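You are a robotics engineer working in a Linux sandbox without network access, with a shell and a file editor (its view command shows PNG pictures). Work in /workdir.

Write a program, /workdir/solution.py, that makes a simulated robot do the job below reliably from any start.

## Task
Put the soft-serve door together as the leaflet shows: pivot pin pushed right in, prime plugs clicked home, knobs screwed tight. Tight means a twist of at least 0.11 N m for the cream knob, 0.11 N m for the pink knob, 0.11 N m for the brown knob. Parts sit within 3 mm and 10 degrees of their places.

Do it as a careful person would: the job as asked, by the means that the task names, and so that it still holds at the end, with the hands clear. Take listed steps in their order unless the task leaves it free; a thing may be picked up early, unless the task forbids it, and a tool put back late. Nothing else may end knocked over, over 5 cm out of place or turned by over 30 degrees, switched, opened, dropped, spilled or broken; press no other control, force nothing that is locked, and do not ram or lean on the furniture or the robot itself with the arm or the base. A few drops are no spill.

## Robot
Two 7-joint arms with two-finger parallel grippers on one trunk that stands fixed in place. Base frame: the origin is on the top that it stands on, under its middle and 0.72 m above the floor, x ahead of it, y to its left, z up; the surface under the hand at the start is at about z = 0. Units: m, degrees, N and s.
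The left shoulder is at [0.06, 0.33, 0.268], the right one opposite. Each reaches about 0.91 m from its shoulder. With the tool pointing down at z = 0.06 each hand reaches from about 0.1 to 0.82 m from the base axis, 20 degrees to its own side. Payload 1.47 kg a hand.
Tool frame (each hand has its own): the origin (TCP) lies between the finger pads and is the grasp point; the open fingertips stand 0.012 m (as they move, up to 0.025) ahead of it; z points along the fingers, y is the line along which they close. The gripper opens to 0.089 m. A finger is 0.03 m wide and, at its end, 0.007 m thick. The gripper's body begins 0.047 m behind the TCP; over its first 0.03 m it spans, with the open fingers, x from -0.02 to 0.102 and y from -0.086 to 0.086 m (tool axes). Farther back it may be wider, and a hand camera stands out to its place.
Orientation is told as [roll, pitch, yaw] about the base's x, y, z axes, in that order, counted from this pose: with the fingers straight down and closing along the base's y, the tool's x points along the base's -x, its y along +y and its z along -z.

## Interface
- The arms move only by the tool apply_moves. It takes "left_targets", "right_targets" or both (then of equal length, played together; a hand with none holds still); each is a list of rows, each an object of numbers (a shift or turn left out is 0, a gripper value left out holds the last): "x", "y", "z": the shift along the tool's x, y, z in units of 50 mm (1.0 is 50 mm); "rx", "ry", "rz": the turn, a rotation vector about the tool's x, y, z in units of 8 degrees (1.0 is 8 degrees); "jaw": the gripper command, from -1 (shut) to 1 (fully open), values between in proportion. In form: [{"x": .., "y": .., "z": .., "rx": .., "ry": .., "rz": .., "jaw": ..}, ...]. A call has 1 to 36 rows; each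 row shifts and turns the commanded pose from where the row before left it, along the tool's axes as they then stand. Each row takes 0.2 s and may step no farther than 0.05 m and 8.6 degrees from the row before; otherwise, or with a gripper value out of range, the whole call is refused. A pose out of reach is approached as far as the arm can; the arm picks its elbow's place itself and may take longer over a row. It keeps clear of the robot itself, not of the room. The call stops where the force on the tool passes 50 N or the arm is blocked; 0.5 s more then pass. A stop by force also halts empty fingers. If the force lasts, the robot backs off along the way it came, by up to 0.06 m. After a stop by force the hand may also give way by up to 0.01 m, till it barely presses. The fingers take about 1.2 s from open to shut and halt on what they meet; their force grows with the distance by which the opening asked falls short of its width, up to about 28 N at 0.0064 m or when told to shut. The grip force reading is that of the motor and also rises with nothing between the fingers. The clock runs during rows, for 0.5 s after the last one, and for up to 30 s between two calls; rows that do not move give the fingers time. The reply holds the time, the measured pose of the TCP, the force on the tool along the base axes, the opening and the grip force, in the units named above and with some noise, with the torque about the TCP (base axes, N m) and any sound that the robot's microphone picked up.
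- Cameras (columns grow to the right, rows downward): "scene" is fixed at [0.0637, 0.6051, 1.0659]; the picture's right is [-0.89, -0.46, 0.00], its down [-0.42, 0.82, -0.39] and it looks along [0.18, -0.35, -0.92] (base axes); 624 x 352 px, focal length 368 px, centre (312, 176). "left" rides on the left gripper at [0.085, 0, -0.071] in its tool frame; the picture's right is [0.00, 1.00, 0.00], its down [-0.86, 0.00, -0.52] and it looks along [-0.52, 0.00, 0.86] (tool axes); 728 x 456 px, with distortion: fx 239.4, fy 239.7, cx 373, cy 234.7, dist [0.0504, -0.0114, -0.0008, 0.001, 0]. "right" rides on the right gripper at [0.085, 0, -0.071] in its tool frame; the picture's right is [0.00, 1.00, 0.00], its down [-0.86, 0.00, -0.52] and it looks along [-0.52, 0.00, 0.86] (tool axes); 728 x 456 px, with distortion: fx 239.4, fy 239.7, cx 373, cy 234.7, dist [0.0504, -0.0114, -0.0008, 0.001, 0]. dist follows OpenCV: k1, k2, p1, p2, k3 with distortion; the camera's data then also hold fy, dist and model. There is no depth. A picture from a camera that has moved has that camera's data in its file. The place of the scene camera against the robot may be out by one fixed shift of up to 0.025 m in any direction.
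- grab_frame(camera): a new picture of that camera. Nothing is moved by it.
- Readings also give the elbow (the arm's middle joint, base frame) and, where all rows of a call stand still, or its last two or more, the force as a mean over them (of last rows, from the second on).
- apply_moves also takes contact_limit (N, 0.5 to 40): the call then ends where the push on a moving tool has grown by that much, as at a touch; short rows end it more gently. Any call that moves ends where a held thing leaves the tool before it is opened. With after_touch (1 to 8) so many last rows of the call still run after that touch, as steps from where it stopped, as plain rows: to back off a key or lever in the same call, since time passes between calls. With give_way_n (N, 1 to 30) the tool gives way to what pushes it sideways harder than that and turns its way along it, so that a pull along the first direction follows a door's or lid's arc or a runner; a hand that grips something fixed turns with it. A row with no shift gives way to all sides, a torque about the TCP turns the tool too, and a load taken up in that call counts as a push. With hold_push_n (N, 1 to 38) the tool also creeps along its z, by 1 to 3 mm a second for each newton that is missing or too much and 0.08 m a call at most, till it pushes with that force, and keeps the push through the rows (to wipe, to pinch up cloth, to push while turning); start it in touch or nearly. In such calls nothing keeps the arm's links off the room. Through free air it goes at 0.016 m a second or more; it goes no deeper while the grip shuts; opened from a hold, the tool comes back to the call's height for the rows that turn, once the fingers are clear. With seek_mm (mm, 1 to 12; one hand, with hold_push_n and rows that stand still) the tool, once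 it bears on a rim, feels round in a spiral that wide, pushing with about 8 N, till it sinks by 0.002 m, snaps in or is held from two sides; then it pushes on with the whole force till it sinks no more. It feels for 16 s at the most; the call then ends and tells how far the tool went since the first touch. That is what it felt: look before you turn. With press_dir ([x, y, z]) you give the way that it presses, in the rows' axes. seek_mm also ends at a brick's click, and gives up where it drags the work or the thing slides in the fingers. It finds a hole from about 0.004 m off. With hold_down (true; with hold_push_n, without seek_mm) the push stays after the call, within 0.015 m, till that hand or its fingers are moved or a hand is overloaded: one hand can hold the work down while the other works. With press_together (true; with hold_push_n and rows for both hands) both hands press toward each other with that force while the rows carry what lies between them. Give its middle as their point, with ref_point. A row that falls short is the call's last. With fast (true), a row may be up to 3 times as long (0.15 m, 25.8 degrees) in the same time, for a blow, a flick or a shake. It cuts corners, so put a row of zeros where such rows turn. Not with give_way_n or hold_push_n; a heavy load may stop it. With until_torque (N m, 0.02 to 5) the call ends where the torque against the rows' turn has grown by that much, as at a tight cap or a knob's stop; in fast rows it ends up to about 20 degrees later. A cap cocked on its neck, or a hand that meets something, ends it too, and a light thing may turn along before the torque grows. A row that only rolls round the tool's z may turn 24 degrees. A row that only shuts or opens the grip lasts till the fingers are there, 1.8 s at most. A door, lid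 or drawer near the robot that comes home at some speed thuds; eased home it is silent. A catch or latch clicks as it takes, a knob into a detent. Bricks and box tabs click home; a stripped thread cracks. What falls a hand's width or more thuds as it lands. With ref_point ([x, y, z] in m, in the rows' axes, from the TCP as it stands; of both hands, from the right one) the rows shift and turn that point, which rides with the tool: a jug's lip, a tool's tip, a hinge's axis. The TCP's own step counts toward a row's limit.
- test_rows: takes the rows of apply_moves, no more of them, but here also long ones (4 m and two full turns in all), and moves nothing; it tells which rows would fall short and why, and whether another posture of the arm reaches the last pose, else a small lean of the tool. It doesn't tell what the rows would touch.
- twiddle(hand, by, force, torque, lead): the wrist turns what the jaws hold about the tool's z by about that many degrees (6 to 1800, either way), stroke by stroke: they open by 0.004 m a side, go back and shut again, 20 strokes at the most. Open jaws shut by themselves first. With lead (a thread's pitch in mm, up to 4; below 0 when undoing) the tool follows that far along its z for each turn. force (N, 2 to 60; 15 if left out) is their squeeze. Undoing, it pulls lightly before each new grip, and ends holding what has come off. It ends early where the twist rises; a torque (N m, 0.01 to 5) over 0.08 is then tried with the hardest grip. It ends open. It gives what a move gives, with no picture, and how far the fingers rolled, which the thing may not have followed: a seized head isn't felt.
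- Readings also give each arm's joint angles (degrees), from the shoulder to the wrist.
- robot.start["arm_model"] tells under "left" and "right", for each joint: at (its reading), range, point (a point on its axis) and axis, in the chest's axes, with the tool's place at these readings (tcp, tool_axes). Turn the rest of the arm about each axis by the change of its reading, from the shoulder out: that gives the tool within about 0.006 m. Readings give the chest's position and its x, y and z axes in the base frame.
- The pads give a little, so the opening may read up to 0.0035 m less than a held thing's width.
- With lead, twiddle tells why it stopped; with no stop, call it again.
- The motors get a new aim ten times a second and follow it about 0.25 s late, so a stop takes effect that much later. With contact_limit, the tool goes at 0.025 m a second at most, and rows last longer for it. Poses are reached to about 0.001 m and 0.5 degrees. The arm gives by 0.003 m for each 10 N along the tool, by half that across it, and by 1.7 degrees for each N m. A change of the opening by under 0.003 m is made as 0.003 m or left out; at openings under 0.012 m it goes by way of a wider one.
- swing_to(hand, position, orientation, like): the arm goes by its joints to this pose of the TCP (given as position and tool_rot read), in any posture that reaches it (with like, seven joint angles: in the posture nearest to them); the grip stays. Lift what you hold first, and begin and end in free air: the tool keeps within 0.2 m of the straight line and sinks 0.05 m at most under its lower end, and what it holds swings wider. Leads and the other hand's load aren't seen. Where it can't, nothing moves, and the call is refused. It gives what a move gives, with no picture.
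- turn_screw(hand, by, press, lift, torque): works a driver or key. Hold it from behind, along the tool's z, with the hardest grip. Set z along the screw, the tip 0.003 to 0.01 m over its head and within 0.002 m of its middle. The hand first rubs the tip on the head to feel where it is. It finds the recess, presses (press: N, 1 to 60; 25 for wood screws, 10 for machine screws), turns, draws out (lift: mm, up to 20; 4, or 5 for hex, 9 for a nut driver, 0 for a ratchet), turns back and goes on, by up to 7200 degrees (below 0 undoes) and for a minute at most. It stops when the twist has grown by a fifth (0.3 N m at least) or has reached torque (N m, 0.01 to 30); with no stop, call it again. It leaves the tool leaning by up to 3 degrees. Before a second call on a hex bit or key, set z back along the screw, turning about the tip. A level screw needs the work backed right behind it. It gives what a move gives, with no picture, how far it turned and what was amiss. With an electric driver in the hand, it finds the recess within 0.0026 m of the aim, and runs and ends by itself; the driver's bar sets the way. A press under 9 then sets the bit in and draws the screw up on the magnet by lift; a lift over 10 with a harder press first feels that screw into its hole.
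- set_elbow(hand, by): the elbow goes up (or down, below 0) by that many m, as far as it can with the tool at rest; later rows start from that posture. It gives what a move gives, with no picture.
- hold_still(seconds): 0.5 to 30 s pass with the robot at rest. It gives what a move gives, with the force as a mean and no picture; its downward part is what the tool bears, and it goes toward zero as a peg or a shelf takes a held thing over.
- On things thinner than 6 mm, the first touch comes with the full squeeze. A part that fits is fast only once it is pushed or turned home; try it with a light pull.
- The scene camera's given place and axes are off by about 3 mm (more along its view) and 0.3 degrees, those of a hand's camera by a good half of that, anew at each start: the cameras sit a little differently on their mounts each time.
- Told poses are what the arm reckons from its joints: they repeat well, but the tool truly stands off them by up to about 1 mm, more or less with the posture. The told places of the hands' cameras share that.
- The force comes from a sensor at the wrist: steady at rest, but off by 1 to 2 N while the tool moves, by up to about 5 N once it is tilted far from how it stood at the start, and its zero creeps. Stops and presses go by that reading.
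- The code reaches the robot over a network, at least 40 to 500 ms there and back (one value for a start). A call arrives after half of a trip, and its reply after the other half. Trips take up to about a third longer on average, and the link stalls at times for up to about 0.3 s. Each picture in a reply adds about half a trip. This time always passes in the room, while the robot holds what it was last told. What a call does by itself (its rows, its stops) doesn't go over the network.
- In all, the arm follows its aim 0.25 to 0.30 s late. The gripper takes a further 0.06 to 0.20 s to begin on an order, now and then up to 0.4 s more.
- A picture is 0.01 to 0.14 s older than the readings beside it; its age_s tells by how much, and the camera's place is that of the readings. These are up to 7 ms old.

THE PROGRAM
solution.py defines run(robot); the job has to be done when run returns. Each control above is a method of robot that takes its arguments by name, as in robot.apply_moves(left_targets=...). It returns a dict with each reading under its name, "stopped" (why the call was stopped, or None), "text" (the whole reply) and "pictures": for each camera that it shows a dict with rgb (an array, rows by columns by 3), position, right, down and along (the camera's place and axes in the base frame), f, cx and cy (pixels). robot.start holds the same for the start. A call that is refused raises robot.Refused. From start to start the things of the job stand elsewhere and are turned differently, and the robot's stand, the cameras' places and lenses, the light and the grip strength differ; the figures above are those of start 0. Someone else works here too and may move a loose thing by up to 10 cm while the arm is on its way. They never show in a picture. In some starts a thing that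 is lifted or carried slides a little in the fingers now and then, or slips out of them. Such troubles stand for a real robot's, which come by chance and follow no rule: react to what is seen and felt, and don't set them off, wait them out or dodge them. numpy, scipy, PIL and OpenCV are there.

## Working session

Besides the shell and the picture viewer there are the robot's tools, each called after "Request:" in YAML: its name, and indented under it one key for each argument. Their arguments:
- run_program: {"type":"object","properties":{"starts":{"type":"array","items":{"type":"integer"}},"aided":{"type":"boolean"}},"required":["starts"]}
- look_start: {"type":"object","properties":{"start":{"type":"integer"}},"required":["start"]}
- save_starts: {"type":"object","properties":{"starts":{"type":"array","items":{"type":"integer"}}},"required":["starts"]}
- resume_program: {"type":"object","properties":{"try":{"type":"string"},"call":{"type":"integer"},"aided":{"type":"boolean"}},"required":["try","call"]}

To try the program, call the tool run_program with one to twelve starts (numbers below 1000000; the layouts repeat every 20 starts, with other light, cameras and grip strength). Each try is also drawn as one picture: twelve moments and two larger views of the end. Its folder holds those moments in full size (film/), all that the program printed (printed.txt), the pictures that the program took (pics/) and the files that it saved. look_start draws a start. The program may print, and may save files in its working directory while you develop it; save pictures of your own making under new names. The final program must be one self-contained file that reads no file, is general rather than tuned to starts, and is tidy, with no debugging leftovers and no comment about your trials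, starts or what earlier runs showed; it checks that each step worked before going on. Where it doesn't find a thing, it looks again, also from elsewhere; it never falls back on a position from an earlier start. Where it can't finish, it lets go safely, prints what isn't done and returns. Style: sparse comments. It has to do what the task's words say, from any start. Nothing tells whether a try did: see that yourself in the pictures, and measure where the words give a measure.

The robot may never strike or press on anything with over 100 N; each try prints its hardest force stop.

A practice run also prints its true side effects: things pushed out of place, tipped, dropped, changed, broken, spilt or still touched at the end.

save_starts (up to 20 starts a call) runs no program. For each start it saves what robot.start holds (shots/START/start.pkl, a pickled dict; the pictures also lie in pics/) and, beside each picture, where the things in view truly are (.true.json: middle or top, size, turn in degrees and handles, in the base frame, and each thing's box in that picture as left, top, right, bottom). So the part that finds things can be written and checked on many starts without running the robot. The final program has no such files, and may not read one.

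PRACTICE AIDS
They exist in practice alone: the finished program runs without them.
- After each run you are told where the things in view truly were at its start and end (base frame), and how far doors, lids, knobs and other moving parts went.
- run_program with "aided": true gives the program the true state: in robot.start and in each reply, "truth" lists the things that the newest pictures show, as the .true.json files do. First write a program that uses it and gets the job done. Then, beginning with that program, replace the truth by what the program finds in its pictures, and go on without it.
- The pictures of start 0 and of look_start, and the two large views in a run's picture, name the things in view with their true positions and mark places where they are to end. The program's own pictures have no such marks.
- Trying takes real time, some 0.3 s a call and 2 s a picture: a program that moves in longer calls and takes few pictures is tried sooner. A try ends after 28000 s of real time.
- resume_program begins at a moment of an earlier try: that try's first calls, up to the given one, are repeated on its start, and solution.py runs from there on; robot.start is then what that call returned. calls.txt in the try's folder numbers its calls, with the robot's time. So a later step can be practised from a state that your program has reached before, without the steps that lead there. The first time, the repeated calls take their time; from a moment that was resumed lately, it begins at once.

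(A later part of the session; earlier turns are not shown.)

```bash
cd /workdir && cat mk.sh lg.sh && wc -l dev/*.py && cat dev/head.py dev/debug.py dev/vision.py
```

```text
#!/bin/bash
cd /workdir/dev; cat "$@" > ../solution.py
#!/bin/bash
# compact log of a run: lg.sh run [grep pattern]
grep -e "${2:-.}" /workdir/runs/$1*/log.txt | grep -v '^  picture' | sed "s/ q \[[^]]*\]//; s/move {'contact_limit'//; s/stopped in row [0-9]* ([a-z]* hand): the force on the tool changed.*tool got/TOUCH/; s/  */ /g" | cut -c1-${W:-260}
   25 dev/debug.py
   15 dev/e1.py
   30 dev/e10.py
   20 dev/e11.py
   14 dev/e2.py
   15 dev/e3.py
   23 dev/e4.py
   27 dev/e5.py
   42 dev/e6.py
   13 dev/e7.py
   15 dev/e8.py
   30 dev/e9.py
  107 dev/hand.py
   99 dev/hand0.py
    6 dev/head.py
  244 dev/job.py
   54 dev/kin.py
   39 dev/lib0.py
   43 dev/models.py
  351 dev/vision.py
 1212 total
from dataclasses import dataclass

import cv2
import numpy as np
from scipy.spatial.transform import Rotation

import builtins, pickle, sys
np.set_printoptions(precision=1, suppress=True, linewidth=200)
_log = open('log.txt', 'w'); REC = []; STATE = dict(clock=0, truth=None)
def log(*a):
    builtins.print(f"{STATE['clock']:.0f}", *a, file=_log); _log.flush()
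def brief(T):
    return np.r_[T[:3, 3] / MM, Rotation.from_matrix((T @ DOWN)[:3, :3]).as_euler('xyz', degrees=True)]
def flat(T): return np.r_[T[:3, 3] / MM, heading(T)]
def note(h, reply):
    STATE['clock'] = reply['clock']
    extra = [l for l in h.text.split('\n') if not l.startswith(('left_', 'right_', 'clock', 'chest', 'left joints', 'right joints'))]
    f = sys._getframe(2); names = []
    while f and len(names) < 3: names.append(f.f_code.co_name); f = f.f_back
    log('   ', '<'.join(n for n in names if n != 'play'), brief(h.pose), 'w', round(h.opening, 1), reply[h.side + '_grip_force'], 'F', reply[h.side + '_force'], 'q', np.round(reply[h.side + '_joint angles']).astype(int), ' | '.join(extra)[:400])
def seen(h, reply):
    STATE['truth'] = reply.get('truth')
    REC.append(dict(side=h.side, tcp=h.pose[:3, 3].copy(), opening=h.opening, trim=h.trim.copy(), truth=reply.get('truth'), clock=STATE['clock'], tag=None))
    log('    picture', len(REC) - 1)
def tag(name, **k):
    REC[-1].update(tag=name, **k); pickle.dump(REC, open('rec.pkl', 'wb'))
def truth(word, near):
    c = [t for t in STATE['truth'] or [] if word in t['name']]
    if not c: return None
    t = min(c, key=lambda t: np.linalg.norm(np.array(t['centre']) - near))
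    return np.array(t['centre']) * 1000, t['yaw'], t['tilt']
MM = 0.001
X, Y, Z = np.eye(3)


def pose(p=(0, 0, 0), turn=(0, 0, 0)):
    """A 4 x 4 pose from a place (m) and a rotation vector (degrees)."""
    T = np.eye(4)
    T[:3, :3] = Rotation.from_rotvec(np.radians(turn)).as_matrix()
    T[:3, 3] = p
    return T


def at(x=0.0, y=0.0, z=0.0, yaw=0.0):
    """A level pose from millimetres and degrees."""
    return pose(np.array([x, y, z]) * MM, (0, 0, yaw))


def nudge(v):
    """A small pose change: three shifts (mm) and three turns (degrees)."""
    return pose(np.asarray(v[:3]) * MM, v[3:])


def inv(T):
    out = np.eye(4)
    out[:3, :3] = T[:3, :3].T
    out[:3, 3] = -T[:3, :3].T @ T[:3, 3]
    return out


def carry(T, points):
    return np.asarray(points) @ T[:3, :3].T + T[:3, 3]


def apart(A, B):
    """B as seen from A: shifts in mm, turns in degrees."""
    D = inv(A) @ B
    return np.r_[D[:3, 3] / MM, np.degrees(Rotation.from_matrix(D[:3, :3]).as_rotvec())]


def heading(T):
    return np.degrees(np.arctan2(T[1, 0], T[0, 0]))


def height(T):
    return T[2, 3] / MM


def raised(T, mm):
    return at(z=mm) @ T


def lifted_to(T, z):
    return raised(T, z - height(T))


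DOWN = pose(turn=(0, 180, 0))
CRUISE = 320
MOUNT = at(85, 0, -71) @ pose(turn=(0, -31.2, 0)) @ at(yaw=90)


class Shape:
    """Edges to match in pictures, and the solids that hide edges. Given in mm."""

    def __init__(self, spacing=3.0):
        self.spacing = spacing
        self.marks = np.zeros((0, 6))
        self.flanks = np.zeros((0, 5))
        self.boxes = []
        self.drums = []

    def line(self, a, b):
        a, b = np.array(a, float), np.array(b, float)
        n = max(1, int(np.linalg.norm(b - a) / self.spacing))
        points = a + np.outer((np.arange(n) + 1) / (n + 1), b - a)
        self.marks = np.r_[self.marks, np.c_[points, np.tile((b - a) / np.linalg.norm(b - a), (n, 1))]]
        return self

    def loop(self, *corners):
        for a, b in zip(corners, corners[1:] + corners[:1]):
            self.line(a, b)
        return self

    def frame(self, x0, x1, y0, y1, z):
        return self.loop((x0, y0, z), (x1, y0, z), (x1, y1, z), (x0, y1, z))

    def ring(self, centre, r, u=X, v=Y):
        a = np.linspace(0, 2 * np.pi, max(16, 4 * int(2 * r / self.spacing)), endpoint=False)[:, None]
        self.marks = np.r_[self.marks, np.c_[centre + r * (np.cos(a) * u + np.sin(a) * v), np.cos(a) * v - np.sin(a) * u]]
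        return self

    def solid(self, x0, x1, y0, y1, z0, z1):
        self.boxes.append(np.sort([[x0, y0, z0], [x1, y1, z1]], axis=0))
        return self

    def box(self, x0, x1, y0, y1, z0, z1, foot=False):
        for x in (x0, x1):
            for y in (y0, y1):
                self.line((x, y, z0), (x, y, z1))
        for z in (z0, z1) if foot else (z1,):
            self.frame(x0, x1, y0, y1, z)
        return self.solid(x0, x1, y0, y1, z0, z1)

    def lathe(self, *profile, x=0.0, y=0.0):
        """A body of revolution about z, from (radius, height) pairs going upward."""
        for (r0, z0), (r1, z1) in zip(profile, profile[1:]):
            if z1 > z0:
                n = max(1, int(1.5 * np.hypot(r1 - r0, z1 - z0) / self.spacing))
                t = (np.arange(n) + 0.5) / n
                rows = [(x, y, r0 + s * (r1 - r0), z0 + s * (z1 - z0), (r1 - r0) / (z1 - z0)) for s in t]
                self.flanks = np.r_[self.flanks, rows]
                self.drums.append((x, y, min(r0, r1), z0, z1))
        return self

    def edges(self, eye):
        """Edge points and tangents (m) for an eye in the shape's frame, and which of them can show."""
        x, y, r, z, k = self.flanks.T
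        ex, ey, ez = eye / MM
        c = (r + k * (ez - z)) / np.hypot(ex - x, ey - y)
        out, real = [self.marks], [np.ones(len(self.marks), bool)]
        for side in (-1, 1):
            a = np.arctan2(ey - y, ex - x) + side * np.arccos(np.clip(c, -1, 1))
            out.append(np.c_[x + r * np.cos(a), y + r * np.sin(a), z, k * np.cos(a), k * np.sin(a), np.ones(len(z))])
            real.append(np.abs(c) < 0.98)
        out = np.vstack(out)
        return out[:, :3] * MM, out[:, 3:], np.concatenate(real)

    def hides(self, eye, points, grow=-0.25):
        """Which points lie behind this shape's solids, made larger by grow (mm)."""
        o = eye / MM
        d = points / MM - o
        d[np.abs(d) < 1e-9] = 1e-9
        hidden = np.zeros(len(points), bool)
        for lo, hi in self.boxes:
            a, b = (lo - grow - o) / d, (hi + grow - o) / d
            near, far = np.minimum(a, b).max(1), np.maximum(a, b).min(1)
            hidden |= (near < far) & (near < 1) & (far > 0)
        dd = d[:, 0] ** 2 + d[:, 1] ** 2
        for x, y, r, z0, z1 in self.drums:
            mid = -(d[:, :2] @ (o[:2] - (x, y))) / dd
            gap = mid ** 2 - (np.sum((o[:2] - (x, y)) ** 2) - (r + grow) ** 2) / dd
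            half = np.sqrt(np.maximum(gap, 0))
            a, b = (z0 - grow - o[2]) / d[:, 2], (z1 + grow - o[2]) / d[:, 2]
            near, far = np.maximum(mid - half, np.minimum(a, b)), np.minimum(mid + half, np.maximum(a, b))
            hidden |= (gap > 0) & (near < far) & (near < 1) & (far > 0)
        return hidden


def reach_of_tips(opening):
    """How far the fingertips stand ahead of the TCP (mm) at this opening (mm)."""
    return 12 + np.sqrt(55 ** 2 - (opening / 2 - 8.9) ** 2) - 42.04


def hand_shape(opening):
    half, tip = opening / 2, reach_of_tips(opening)
    shape = Shape().solid(-30, 30, -90, 90, -90, -49)
    for s in (-1, 1):
        shape.solid(-16, 16, s * (half + 0.2), s * (half + 9), tip - 45, tip)
        shape.solid(-14, 14, s * (half + 1), s * (half + 14), tip - 60, tip - 17)
        shape.solid(-20, 20, s * (half + 1), s * 90, -75, tip - 43)
    return shape


class View:
    """One picture of a hand camera, with the hand's state when it was taken."""

    def __init__(self, pic, tcp, opening, trim):
        self.rgb = cv2.GaussianBlur(pic['rgb'].astype(np.float32) / 255, (0, 0), 0.6)
        u, _, vt = np.linalg.svd(np.c_[pic['right'], pic['down'], pic['along']])
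        self.tool = pose(tcp)
        self.tool[:3, :3] = u @ vt @ MOUNT[:3, :3].T
        self.eye = self.tool @ MOUNT @ trim
        self.hand = hand_shape(opening), self.tool
        self.focal = np.array([pic['f'], pic.get('fy', pic['f'])])
        self.centre = np.array([pic['cx'], pic['cy']])
        self.dist = np.array(pic.get('dist', np.zeros(5)), float)

    def pixels(self, local):
        """Pixels of points given in the camera's frame."""
        k1, k2, p1, p2, k3 = self.dist
        x, y = np.clip(local[..., :2] / np.maximum(local[..., 2:], 1e-3), -1.9, 1.9).T
        r2 = x * x + y * y
        s = 1 + r2 * (k1 + r2 * (k2 + r2 * k3))
        bent = np.array([x * s + 2 * p1 * x * y + p2 * (r2 + 2 * x * x), y * s + p1 * (r2 + 2 * y * y) + 2 * p2 * x * y])
        return bent.T * self.focal + self.centre

    def project(self, points):
        return self.pixels(carry(inv(self.eye), points))

    def inside(self, uv, margin=6):
        h, w = self.rgb.shape[:2]
        return (uv[..., 0] > margin) & (uv[..., 0] < w - margin) & (uv[..., 1] > margin) & (uv[..., 1] < h - margin)

    def sample(self, uv, image=None):
        image = self.rgb if image is None else image
        flat = uv.reshape(-1, 2).astype(np.float32)
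        pad = np.r_[flat, np.zeros((-len(flat) % 512, 2), np.float32)].reshape(-1, 512, 2)
        out = cv2.remap(image, pad, None, cv2.INTER_LINEAR, borderMode=cv2.BORDER_REPLICATE)
        return out.reshape((-1,) + image.shape[2:])[:len(flat)].reshape(uv.shape[:-1] + image.shape[2:])

    def contrast(self, uv, normal, offsets):
        """Edge strength across each point's normal, at each offset (px)."""
        tangent = normal[:, ::-1] * (1, -1)
        s = np.r_[offsets[0] - 0.5, offsets, offsets[-1] + 0.5]
        grid = uv[:, None, None] + s[:, None, None] * normal[:, None, None] + np.array([[-1.5], [0], [1.5]]) * tangent[:, None, None]
        colour = self.sample(grid).mean(2)
        step = colour[:, 2:] - colour[:, :-2]
        grey = step.mean(2)
        tint = np.linalg.norm(step - grey[..., None], axis=2)
        return np.hypot(grey, 1.5 * tint) / (colour[:, 1:-1].mean(2) + 0.25)

    def rays(self, uv):
        K = np.array([[self.focal[0], 0, self.centre[0]], [0, self.focal[1], self.centre[1]], [0, 0, 1]])
        flat = cv2.undistortPoints(np.reshape(uv, (-1, 1, 2)).astype(float), K, self.dist)[:, 0]
        return np.c_[flat, np.ones(len(flat))] @ self.eye[:3, :3].T

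    def covered(self, points, bodies):
        hidden = np.zeros(len(points), bool)
        for shape, T in bodies + [self.hand]:
            hidden |= shape.hides(carry(inv(T), self.eye[:3, 3]), carry(inv(T), points))
        return hidden

    def clear_pixels(self):
        """A mask of the picture that is 1 where the hand is not in the way."""
        h, w = self.rgb.shape[:2]
        uv = np.stack(np.meshgrid(np.arange(2, w, 4), np.arange(2, h, 4)), -1)
        free = ~self.covered(self.eye[:3, 3] + self.rays(uv), []).reshape(uv.shape[:2])
        return cv2.resize(cv2.erode(free.astype(np.uint8), np.ones((3, 3))), (w, h)).astype(np.float32)

    def edges(self, bodies, others):
        """The bodies' edge points that show here, with their pixels and normals."""
        points, tangents = [], []
        for shape, T in bodies:
            p, t, real = shape.edges(carry(inv(T), self.eye[:3, 3]))
            points.append(carry(T, p[real]))
            tangents.append(t[real] @ T[:3, :3].T)
        points, tangents = np.vstack(points), np.vstack(tangents)
        uv = self.project(points)
        normal = (self.project(points + tangents * 1e-4) - uv)[:, ::-1] * (1, -1)
        length = np.linalg.norm(normal, axis=1)
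        keep = self.inside(uv) & (length > 0.02) & (carry(inv(self.eye), points)[:, 2] > 0.03)
        keep &= ~self.covered(points, bodies + others)
        return points[keep], uv[keep], normal[keep] / length[keep, None]

    def nearest_edges(self, uv, normal, reach):
        """For each point, the offset (px) of the likeliest edge within reach, and its strength from 0 to 1."""
        s = np.arange(-reach - 0.5, reach + 0.51, 0.5)
        g = self.contrast(uv, normal, s)
        peaks = (g[:, 1:-1] >= g[:, :-2]) & (g[:, 1:-1] > g[:, 2:])
        merit = peaks * np.sqrt(g[:, 1:-1]) * np.exp(-0.5 * (s[1:-1] / (0.6 * reach)) ** 2)
        k, i = merit.argmax(1) + 1, np.arange(len(uv))
        a, b, c = g[i, k - 1], g[i, k], g[i, k + 1]
        found = peaks.any(1)
        return found * (s[k] + 0.25 * (a - c) / np.minimum(a - 2 * b + c, -1e-9)), found * np.clip((b - 0.03) / 0.08, 0, 1)


def placed(members, frame):
    return [(shape, frame @ T) for shape, T in members]


def support(views, bodies, others=()):
    """The share of the bodies' visible edges that the pictures confirm, and how many points that rests on."""
    hits = []
    for view in views:
        _, uv, normal = view.edges(bodies, list(others))
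        if len(uv):
            offset, strength = view.nearest_edges(uv, normal, 2)
            hits.extend(np.minimum(2 * strength, 1) / (1 + (offset / 1.1) ** 4))
    return (np.mean(hits) if hits else 0.0), len(hits)


def fit(views, members, frame, sigma, others=(), reaches=(6, 4, 3, 2, 1.5), trim_sigma=(1e-6,) * 6):
    """Moves the frame till its members' edges lie on those in the pictures.

    sigma is how far it may be off, as for nudge. With trim_sigma the camera's seat on its mount is found too.
    """
    start, trim = frame, np.eye(4)
    prior = 1 / np.square(np.r_[sigma, trim_sigma])
    steps = [nudge(0.01 * e) for e in np.eye(6)]
    for reach in reaches:
        rows = [np.zeros((0, 14))]
        for view in views:
            points, uv, normal = view.edges(placed(members, frame), list(others))
            if len(uv):
                own, seen = carry(inv(frame), points), carry(inv(view.eye), points)
                moved = [view.project(carry(frame @ D, own)) for D in steps] + [view.pixels(carry(inv(D), seen)) for D in steps]
                rows.append(np.c_[(((np.array(moved) - uv) * normal).sum(2) / 0.01).T, np.transpose(view.nearest_edges(uv, normal, reach))])
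        rows = np.vstack(rows)
        J, offset, strength = rows[:, :12], rows[:, 12], rows[:, 13]
        step, drift = np.zeros(12), np.r_[apart(start, frame), apart(np.eye(4), trim)]
        for _ in range(8):
            weight = strength / (1 + ((offset - J @ step) / (0.25 * reach)) ** 2)
            step = np.linalg.solve(J.T @ (J * weight[:, None]) + np.diag(prior), J.T @ (weight * offset) - prior * drift)
        frame, trim = frame @ nudge(step[:6]), trim @ nudge(step[6:])
        for view in views:
            view.eye = view.eye @ nudge(step[6:])
    return frame, trim


def greenness(rgb):
    r, g, b = np.moveaxis(rgb, -1, 0)
    return np.clip(((g - np.maximum(r, b)) / (g + 0.04) - 0.06) / 0.1, 0, 1)


def plan_edges(views, grid, z):
    """The pictures' edges laid on the plane at height z: a map for each of eight directions, and one of greenness."""
    maps, green, count = 0, 0, 0
    points = np.c_[grid.reshape(-1, 2), np.full(grid[..., 0].size, z * MM)]
    for view in views:
        uv = view.project(points).reshape(grid.shape)
        ahead = (carry(inv(view.eye), points)[:, 2] > 0.03).reshape(grid.shape[:2])
        seen = view.inside(uv) * ahead * view.sample(uv, view.clear_pixels())
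        top = view.sample(uv)
        dx, dy = np.gradient(top / (cv2.blur(top.mean(2), (5, 5))[..., None] + 0.25), axis=(0, 1))
        tensor = (dx * dx - dy * dy).sum(2) + 2j * (dx * dy).sum(2)
        strength = np.minimum(np.sqrt(np.abs(tensor)) / 0.07, 1)
        turned = np.array([strength * np.cos(np.angle(tensor) - k * np.pi / 4) for k in range(8)], np.float32)
        maps = maps + seen * np.array([cv2.GaussianBlur(m, (0, 0), 0.8) for m in turned])
        green, count = green + seen * greenness(top), count + seen
    return (maps / np.maximum(count, 1)).astype(np.float32), (green / np.maximum(count, 1)).astype(np.float32)


def locate(views, members, middle, span, yaws, plate=None, cell=2 * MM):
    """The level poses within span of middle at which the members' upper edges match best.

    plate is a green face (x0, x1, y0, y1, z) that has to show there too.
    """
    marks = np.vstack([np.c_[carry(T, s.marks[:, :3] * MM), s.marks[:, 3:] @ T[:3, :3].T] for s, T in members])
    marks = marks[np.abs(marks[:, 5]) < 0.01]
    marks = marks[::len(marks) // 500 + 1]
    pad = int(np.linalg.norm(marks[:, :2], axis=1).max() / cell) + 2
    nx, ny = (np.array(span) / cell).astype(int)
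    grid = middle + cell * np.moveaxis(np.mgrid[-nx - pad:nx + pad + 1, -ny - pad:ny + pad + 1], 0, -1)
    levels = np.round(marks[:, 2] / MM / 2) * 2
    maps = {z: plan_edges(views, grid, z)[0] for z in np.unique(levels)}
    green = plan_edges(views, grid, plate[4])[1] if plate else None

    def window(image, point):
        i, j = np.round(point[:2] / cell).astype(int) + pad
        return image[i:i + 2 * nx + 1, j:j + 2 * ny + 1]

    found = []
    for yaw in yaws:
        turn = at(yaw=yaw)
        across = np.round((np.degrees(np.arctan2(marks[:, 4], marks[:, 3])) + yaw + 90) / 22.5).astype(int) % 8
        score = sum(window(maps[z][k], p) for z, k, p in zip(levels, across, carry(turn, marks[:, :3]))) / len(marks)
        if plate:
            spots = [(x * MM, y * MM, 0) for x in np.linspace(*plate[:2], 9)[1::2] for y in np.linspace(*plate[2:4], 13)[1::2]]
            score *= np.minimum(sum(window(green, p) for p in carry(turn, spots)) / len(spots) / 0.5, 1)
        i, j = np.unravel_index(score.argmax(), score.shape)
        found.append((score[i, j], pose((*grid[i + pad, j + pad], 0)) @ turn))
    return sorted(found, key=lambda f: -f[0])[:3]
```

```bash
cd /workdir && cat dev/models.py dev/hand.py
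```

```text
def door_shape():
    s = Shape(4).frame(-21.4, 21.7, -120, 120, 125).solid(-21.4, 21.7, -120, 120, 65, 125)
    for y in (-55, 0, 55):
        s.ring((0, y, 125), 17.6)
    for side in (-1, 1):
        s.ring((2, side * 102, 124.6), 5.05)
        s.box(-46.3, -21.3, side * 8.8, side * 46.2, 138, 158.3).box(-46.3, -21.3, side * 63.8, side * 78, 138, 158.3)
        s.box(35.7, 49.8, side * 24, side * 86, 119, 134).frame(40.9, 44.5, side * 29.6, side * 80.2, 134)
    return s.solid(-46, -22.3, -78, 78, 112, 138).solid(22, 32, -130, 130, 20, 117)


def seal_rack_shape():
    s = Shape(4).box(-30, 30, -85, 85, 3, 11)
    for y in (-55, 0, 55):
        s.box(-23.5, 23.5, y - 4, y + 4, 11, 19)
    return s


def valve_shape():
    s = Shape(2.5).lathe((9, 2), (9, 53), (12.4, 55), (12.4, 65.5), (12.4, 82)).ring((0, 0, 82), 12.4)
    s.drums.pop()
    for side in (-1, 1):
        for z in (65.5, 82):
            s.line((-11, side * 4.3, z), (11, side * 4.3, z))
        s.solid(-9, 9, side * 4.3, side * 8, 65.5, 82).solid(-5, 5, side * 4.3, side * 11.5, 65.5, 82)
    s.marks = s.marks[np.abs(s.marks[:, 1]) > 4.2]
    return s


DOOR = door_shape()
SEAL_RACK = seal_rack_shape()
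VALVE_RACK = Shape(4).box(-75, 85, -85, 85, 3, 41.6)
LEVER_RACK = Shape(4).box(-70, 140, -90, 90, 3, 15).box(-65, -45, -80, 80, 15, 35)
SEAL = Shape(3).ring((0, 0, 2), 17).ring((0, 0, 2), 12.4)
LINER = Shape(3).lathe((11.9, 18), (11.9, 81), (17, 81), (17, 90)).ring((0, 0, 90), 17).ring((0, 0, 81), 17).ring((0, 0, 90), 9.1)
VALVE = valve_shape()
LEVER = Shape(2.5).box(-9, 9, -8, 8, 0, 21).box(9, 40, -3, 3, 12, 19).lathe((5.5, 21), (5.5, 60.5), (3, 60.5), (3, 71)).ring((0, 0, 60.5), 5.5)
PIN = Shape(3).lathe((3, 0), (3, 154), (9, 154), (9, 174)).ring((0, 0, 154), 9).ring((0, 0, 174), 9)
CARD = Shape(3).box(-1.5, 1.5, -25, 25, 0, 60, foot=True)
PLUG = Shape(2).lathe((4.8, 1), (4.8, 22.6), (9, 22.6), (9, 39)).ring((0, 0, 40), 8.3)
KNOB = Shape(3).lathe((9.3, 0), (9.3, 13), (11.5, 21), (13, 29), (13, 41), (11, 45), (7.4, 47.5))


class Trouble(Exception):
    """A step did not go as planned."""


class Hand:
    """One arm with its gripper and camera."""

    def __init__(self, robot, side):
        self.robot, self.side = robot, side
        model = robot.start['arm_model'][side]
        chest = np.array(robot.start['chest position'])
        self.zero, self.limits = np.array(model['at']), np.array(model['range'])
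        self.pivots = np.array(model['point']) + chest
        self.axes = np.array(model['axis']) / np.linalg.norm(model['axis'], axis=1)[:, None]
        self.rest = pose(np.array(model['tcp']) + chest)
        self.rest[:3, :3] = np.array(model['tool_axes']).T
        self.base = self.pivots[0, :2]
        self.trim = np.eye(4)
        self.note(robot.start)
        self.aim = self.pose

    def note(self, reply):
        self.pose = pose(reply[self.side + '_position'])
        self.pose[:3, :3] = Rotation.from_euler('xyz', reply[self.side + '_tool_rot'], degrees=True).as_matrix() @ DOWN[:3, :3]
        self.opening = reply[self.side + '_opening'] / MM
        self.stopped, self.text = reply.get('stopped'), reply.get('text', '')
        note(self, reply)  # dev

    def chain(self, joints):
        T, points, axes = np.eye(4), [], []
        for p, a, angle in zip(self.pivots, self.axes, joints - self.zero):
            points.append(carry(T, p))
            axes.append(T[:3, :3] @ a)
            T = T @ pose(p, a * angle) @ pose(-p)
        return T @ self.rest, np.array(points), np.array(axes)

    def posture(self, goal):
        """Joint angles that reach the goal with the elbow upright."""
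        out = goal[:2, 3] - self.base
        q = np.array([np.degrees(np.arctan2(out[1], out[0])) * self.axes[0, 2], -10, 0, 110, 0, 80, 0.0])
        q[6] = apart(self.chain(q)[0], goal)[3:] @ (self.rest[:3, :3].T @ self.axes[6])
        free = [0, 1, 3, 4, 5, 6]
        for _ in range(60):
            T, points, axes = self.chain(q)
            miss = np.r_[goal[:3, 3] - T[:3, 3], 0.3 * T[:3, :3] @ np.radians(apart(T, goal)[3:])]
            if np.linalg.norm(miss) < 2e-4:
                break
            J = np.vstack([np.cross(axes, T[:3, 3] - points).T, 0.3 * axes.T])[:, free]
            step = np.degrees(np.linalg.solve(J.T @ J + 1e-4 * np.eye(6), J.T @ miss))
            q[free] += step * min(1, 15 / np.abs(step).max())
        q[6] = (q[6] + 180) % 360 - 180
        return q

    def reaches(self, goal):
        q = self.posture(goal)
        margin = np.array([5, 5, 5, 2.5, 5, 5, 15])
        camera = carry(goal, (0.1, 0, -0.06))[:2]
        return (np.all((q > self.limits[:, 0] + margin) & (q < self.limits[:, 1] - margin))
                and np.abs(apart(self.chain(q)[0], goal)).max() < 1 and np.linalg.norm(camera - self.base) > 0.17)

    def swing(self, goal):
        angles = Rotation.from_matrix((goal @ DOWN)[:3, :3]).as_euler('xyz', degrees=True)
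        self.note(self.robot.swing_to(hand=self.side, position=goal[:3, 3].tolist(), orientation=angles.tolist(),
                                      like=self.posture(goal).tolist()))
        self.aim = self.pose if self.stopped else goal

    def play(self, rows, **options):
        self.note(self.robot.apply_moves(**{self.side + '_targets': rows}, **options))

    def move(self, goal, stride=45, **options):
        """Goes in a straight line; tells whether it got there unstopped."""
        start = self.aim
        way = apart(start, goal)
        n = min(36, int(max(np.linalg.norm(way[:3]) / stride, np.linalg.norm(way[3:]) / 8)) + 1)
        poses = [start @ nudge(way * i / n) for i in range(n + 1)]
        self.play([dict(zip(('x', 'y', 'z', 'rx', 'ry', 'rz'), (apart(a, b) / (50, 50, 50, 8, 8, 8)).tolist()))
                   for a, b in zip(poses, poses[1:])], **options)
        if not self.stopped:
            self.aim = goal
        elif "row's line" in self.stopped:
            self.aim = start @ nudge(way * (apart(start, self.pose)[:3] @ way[:3]) / max(way[:3] @ way[:3], 1e-6))
        else:
            self.aim = self.pose
        return not self.stopped

    def rise(self):
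        if height(self.aim) < CRUISE - 5:
            self.move(lifted_to(self.aim, CRUISE))

    def travel(self, goal):
        """Goes up, across and down to the goal."""
        self.rise()
        self.swing(lifted_to(goal, max(CRUISE, height(goal))))
        if height(goal) < CRUISE - 1 and not self.stopped:
            self.move(goal)

    def jaws(self, width):
        self.play([{'jaw': float(np.clip(width / 44.4 - 1, -1, 1))}])
        if self.stopped:
            self.aim = self.pose

    def look(self):
        reply = self.robot.grab_frame(camera=self.side)
        seen(self, reply)  # dev
        return View(reply['pictures'][self.side], self.pose[:3, 3], self.opening, self.trim)
```

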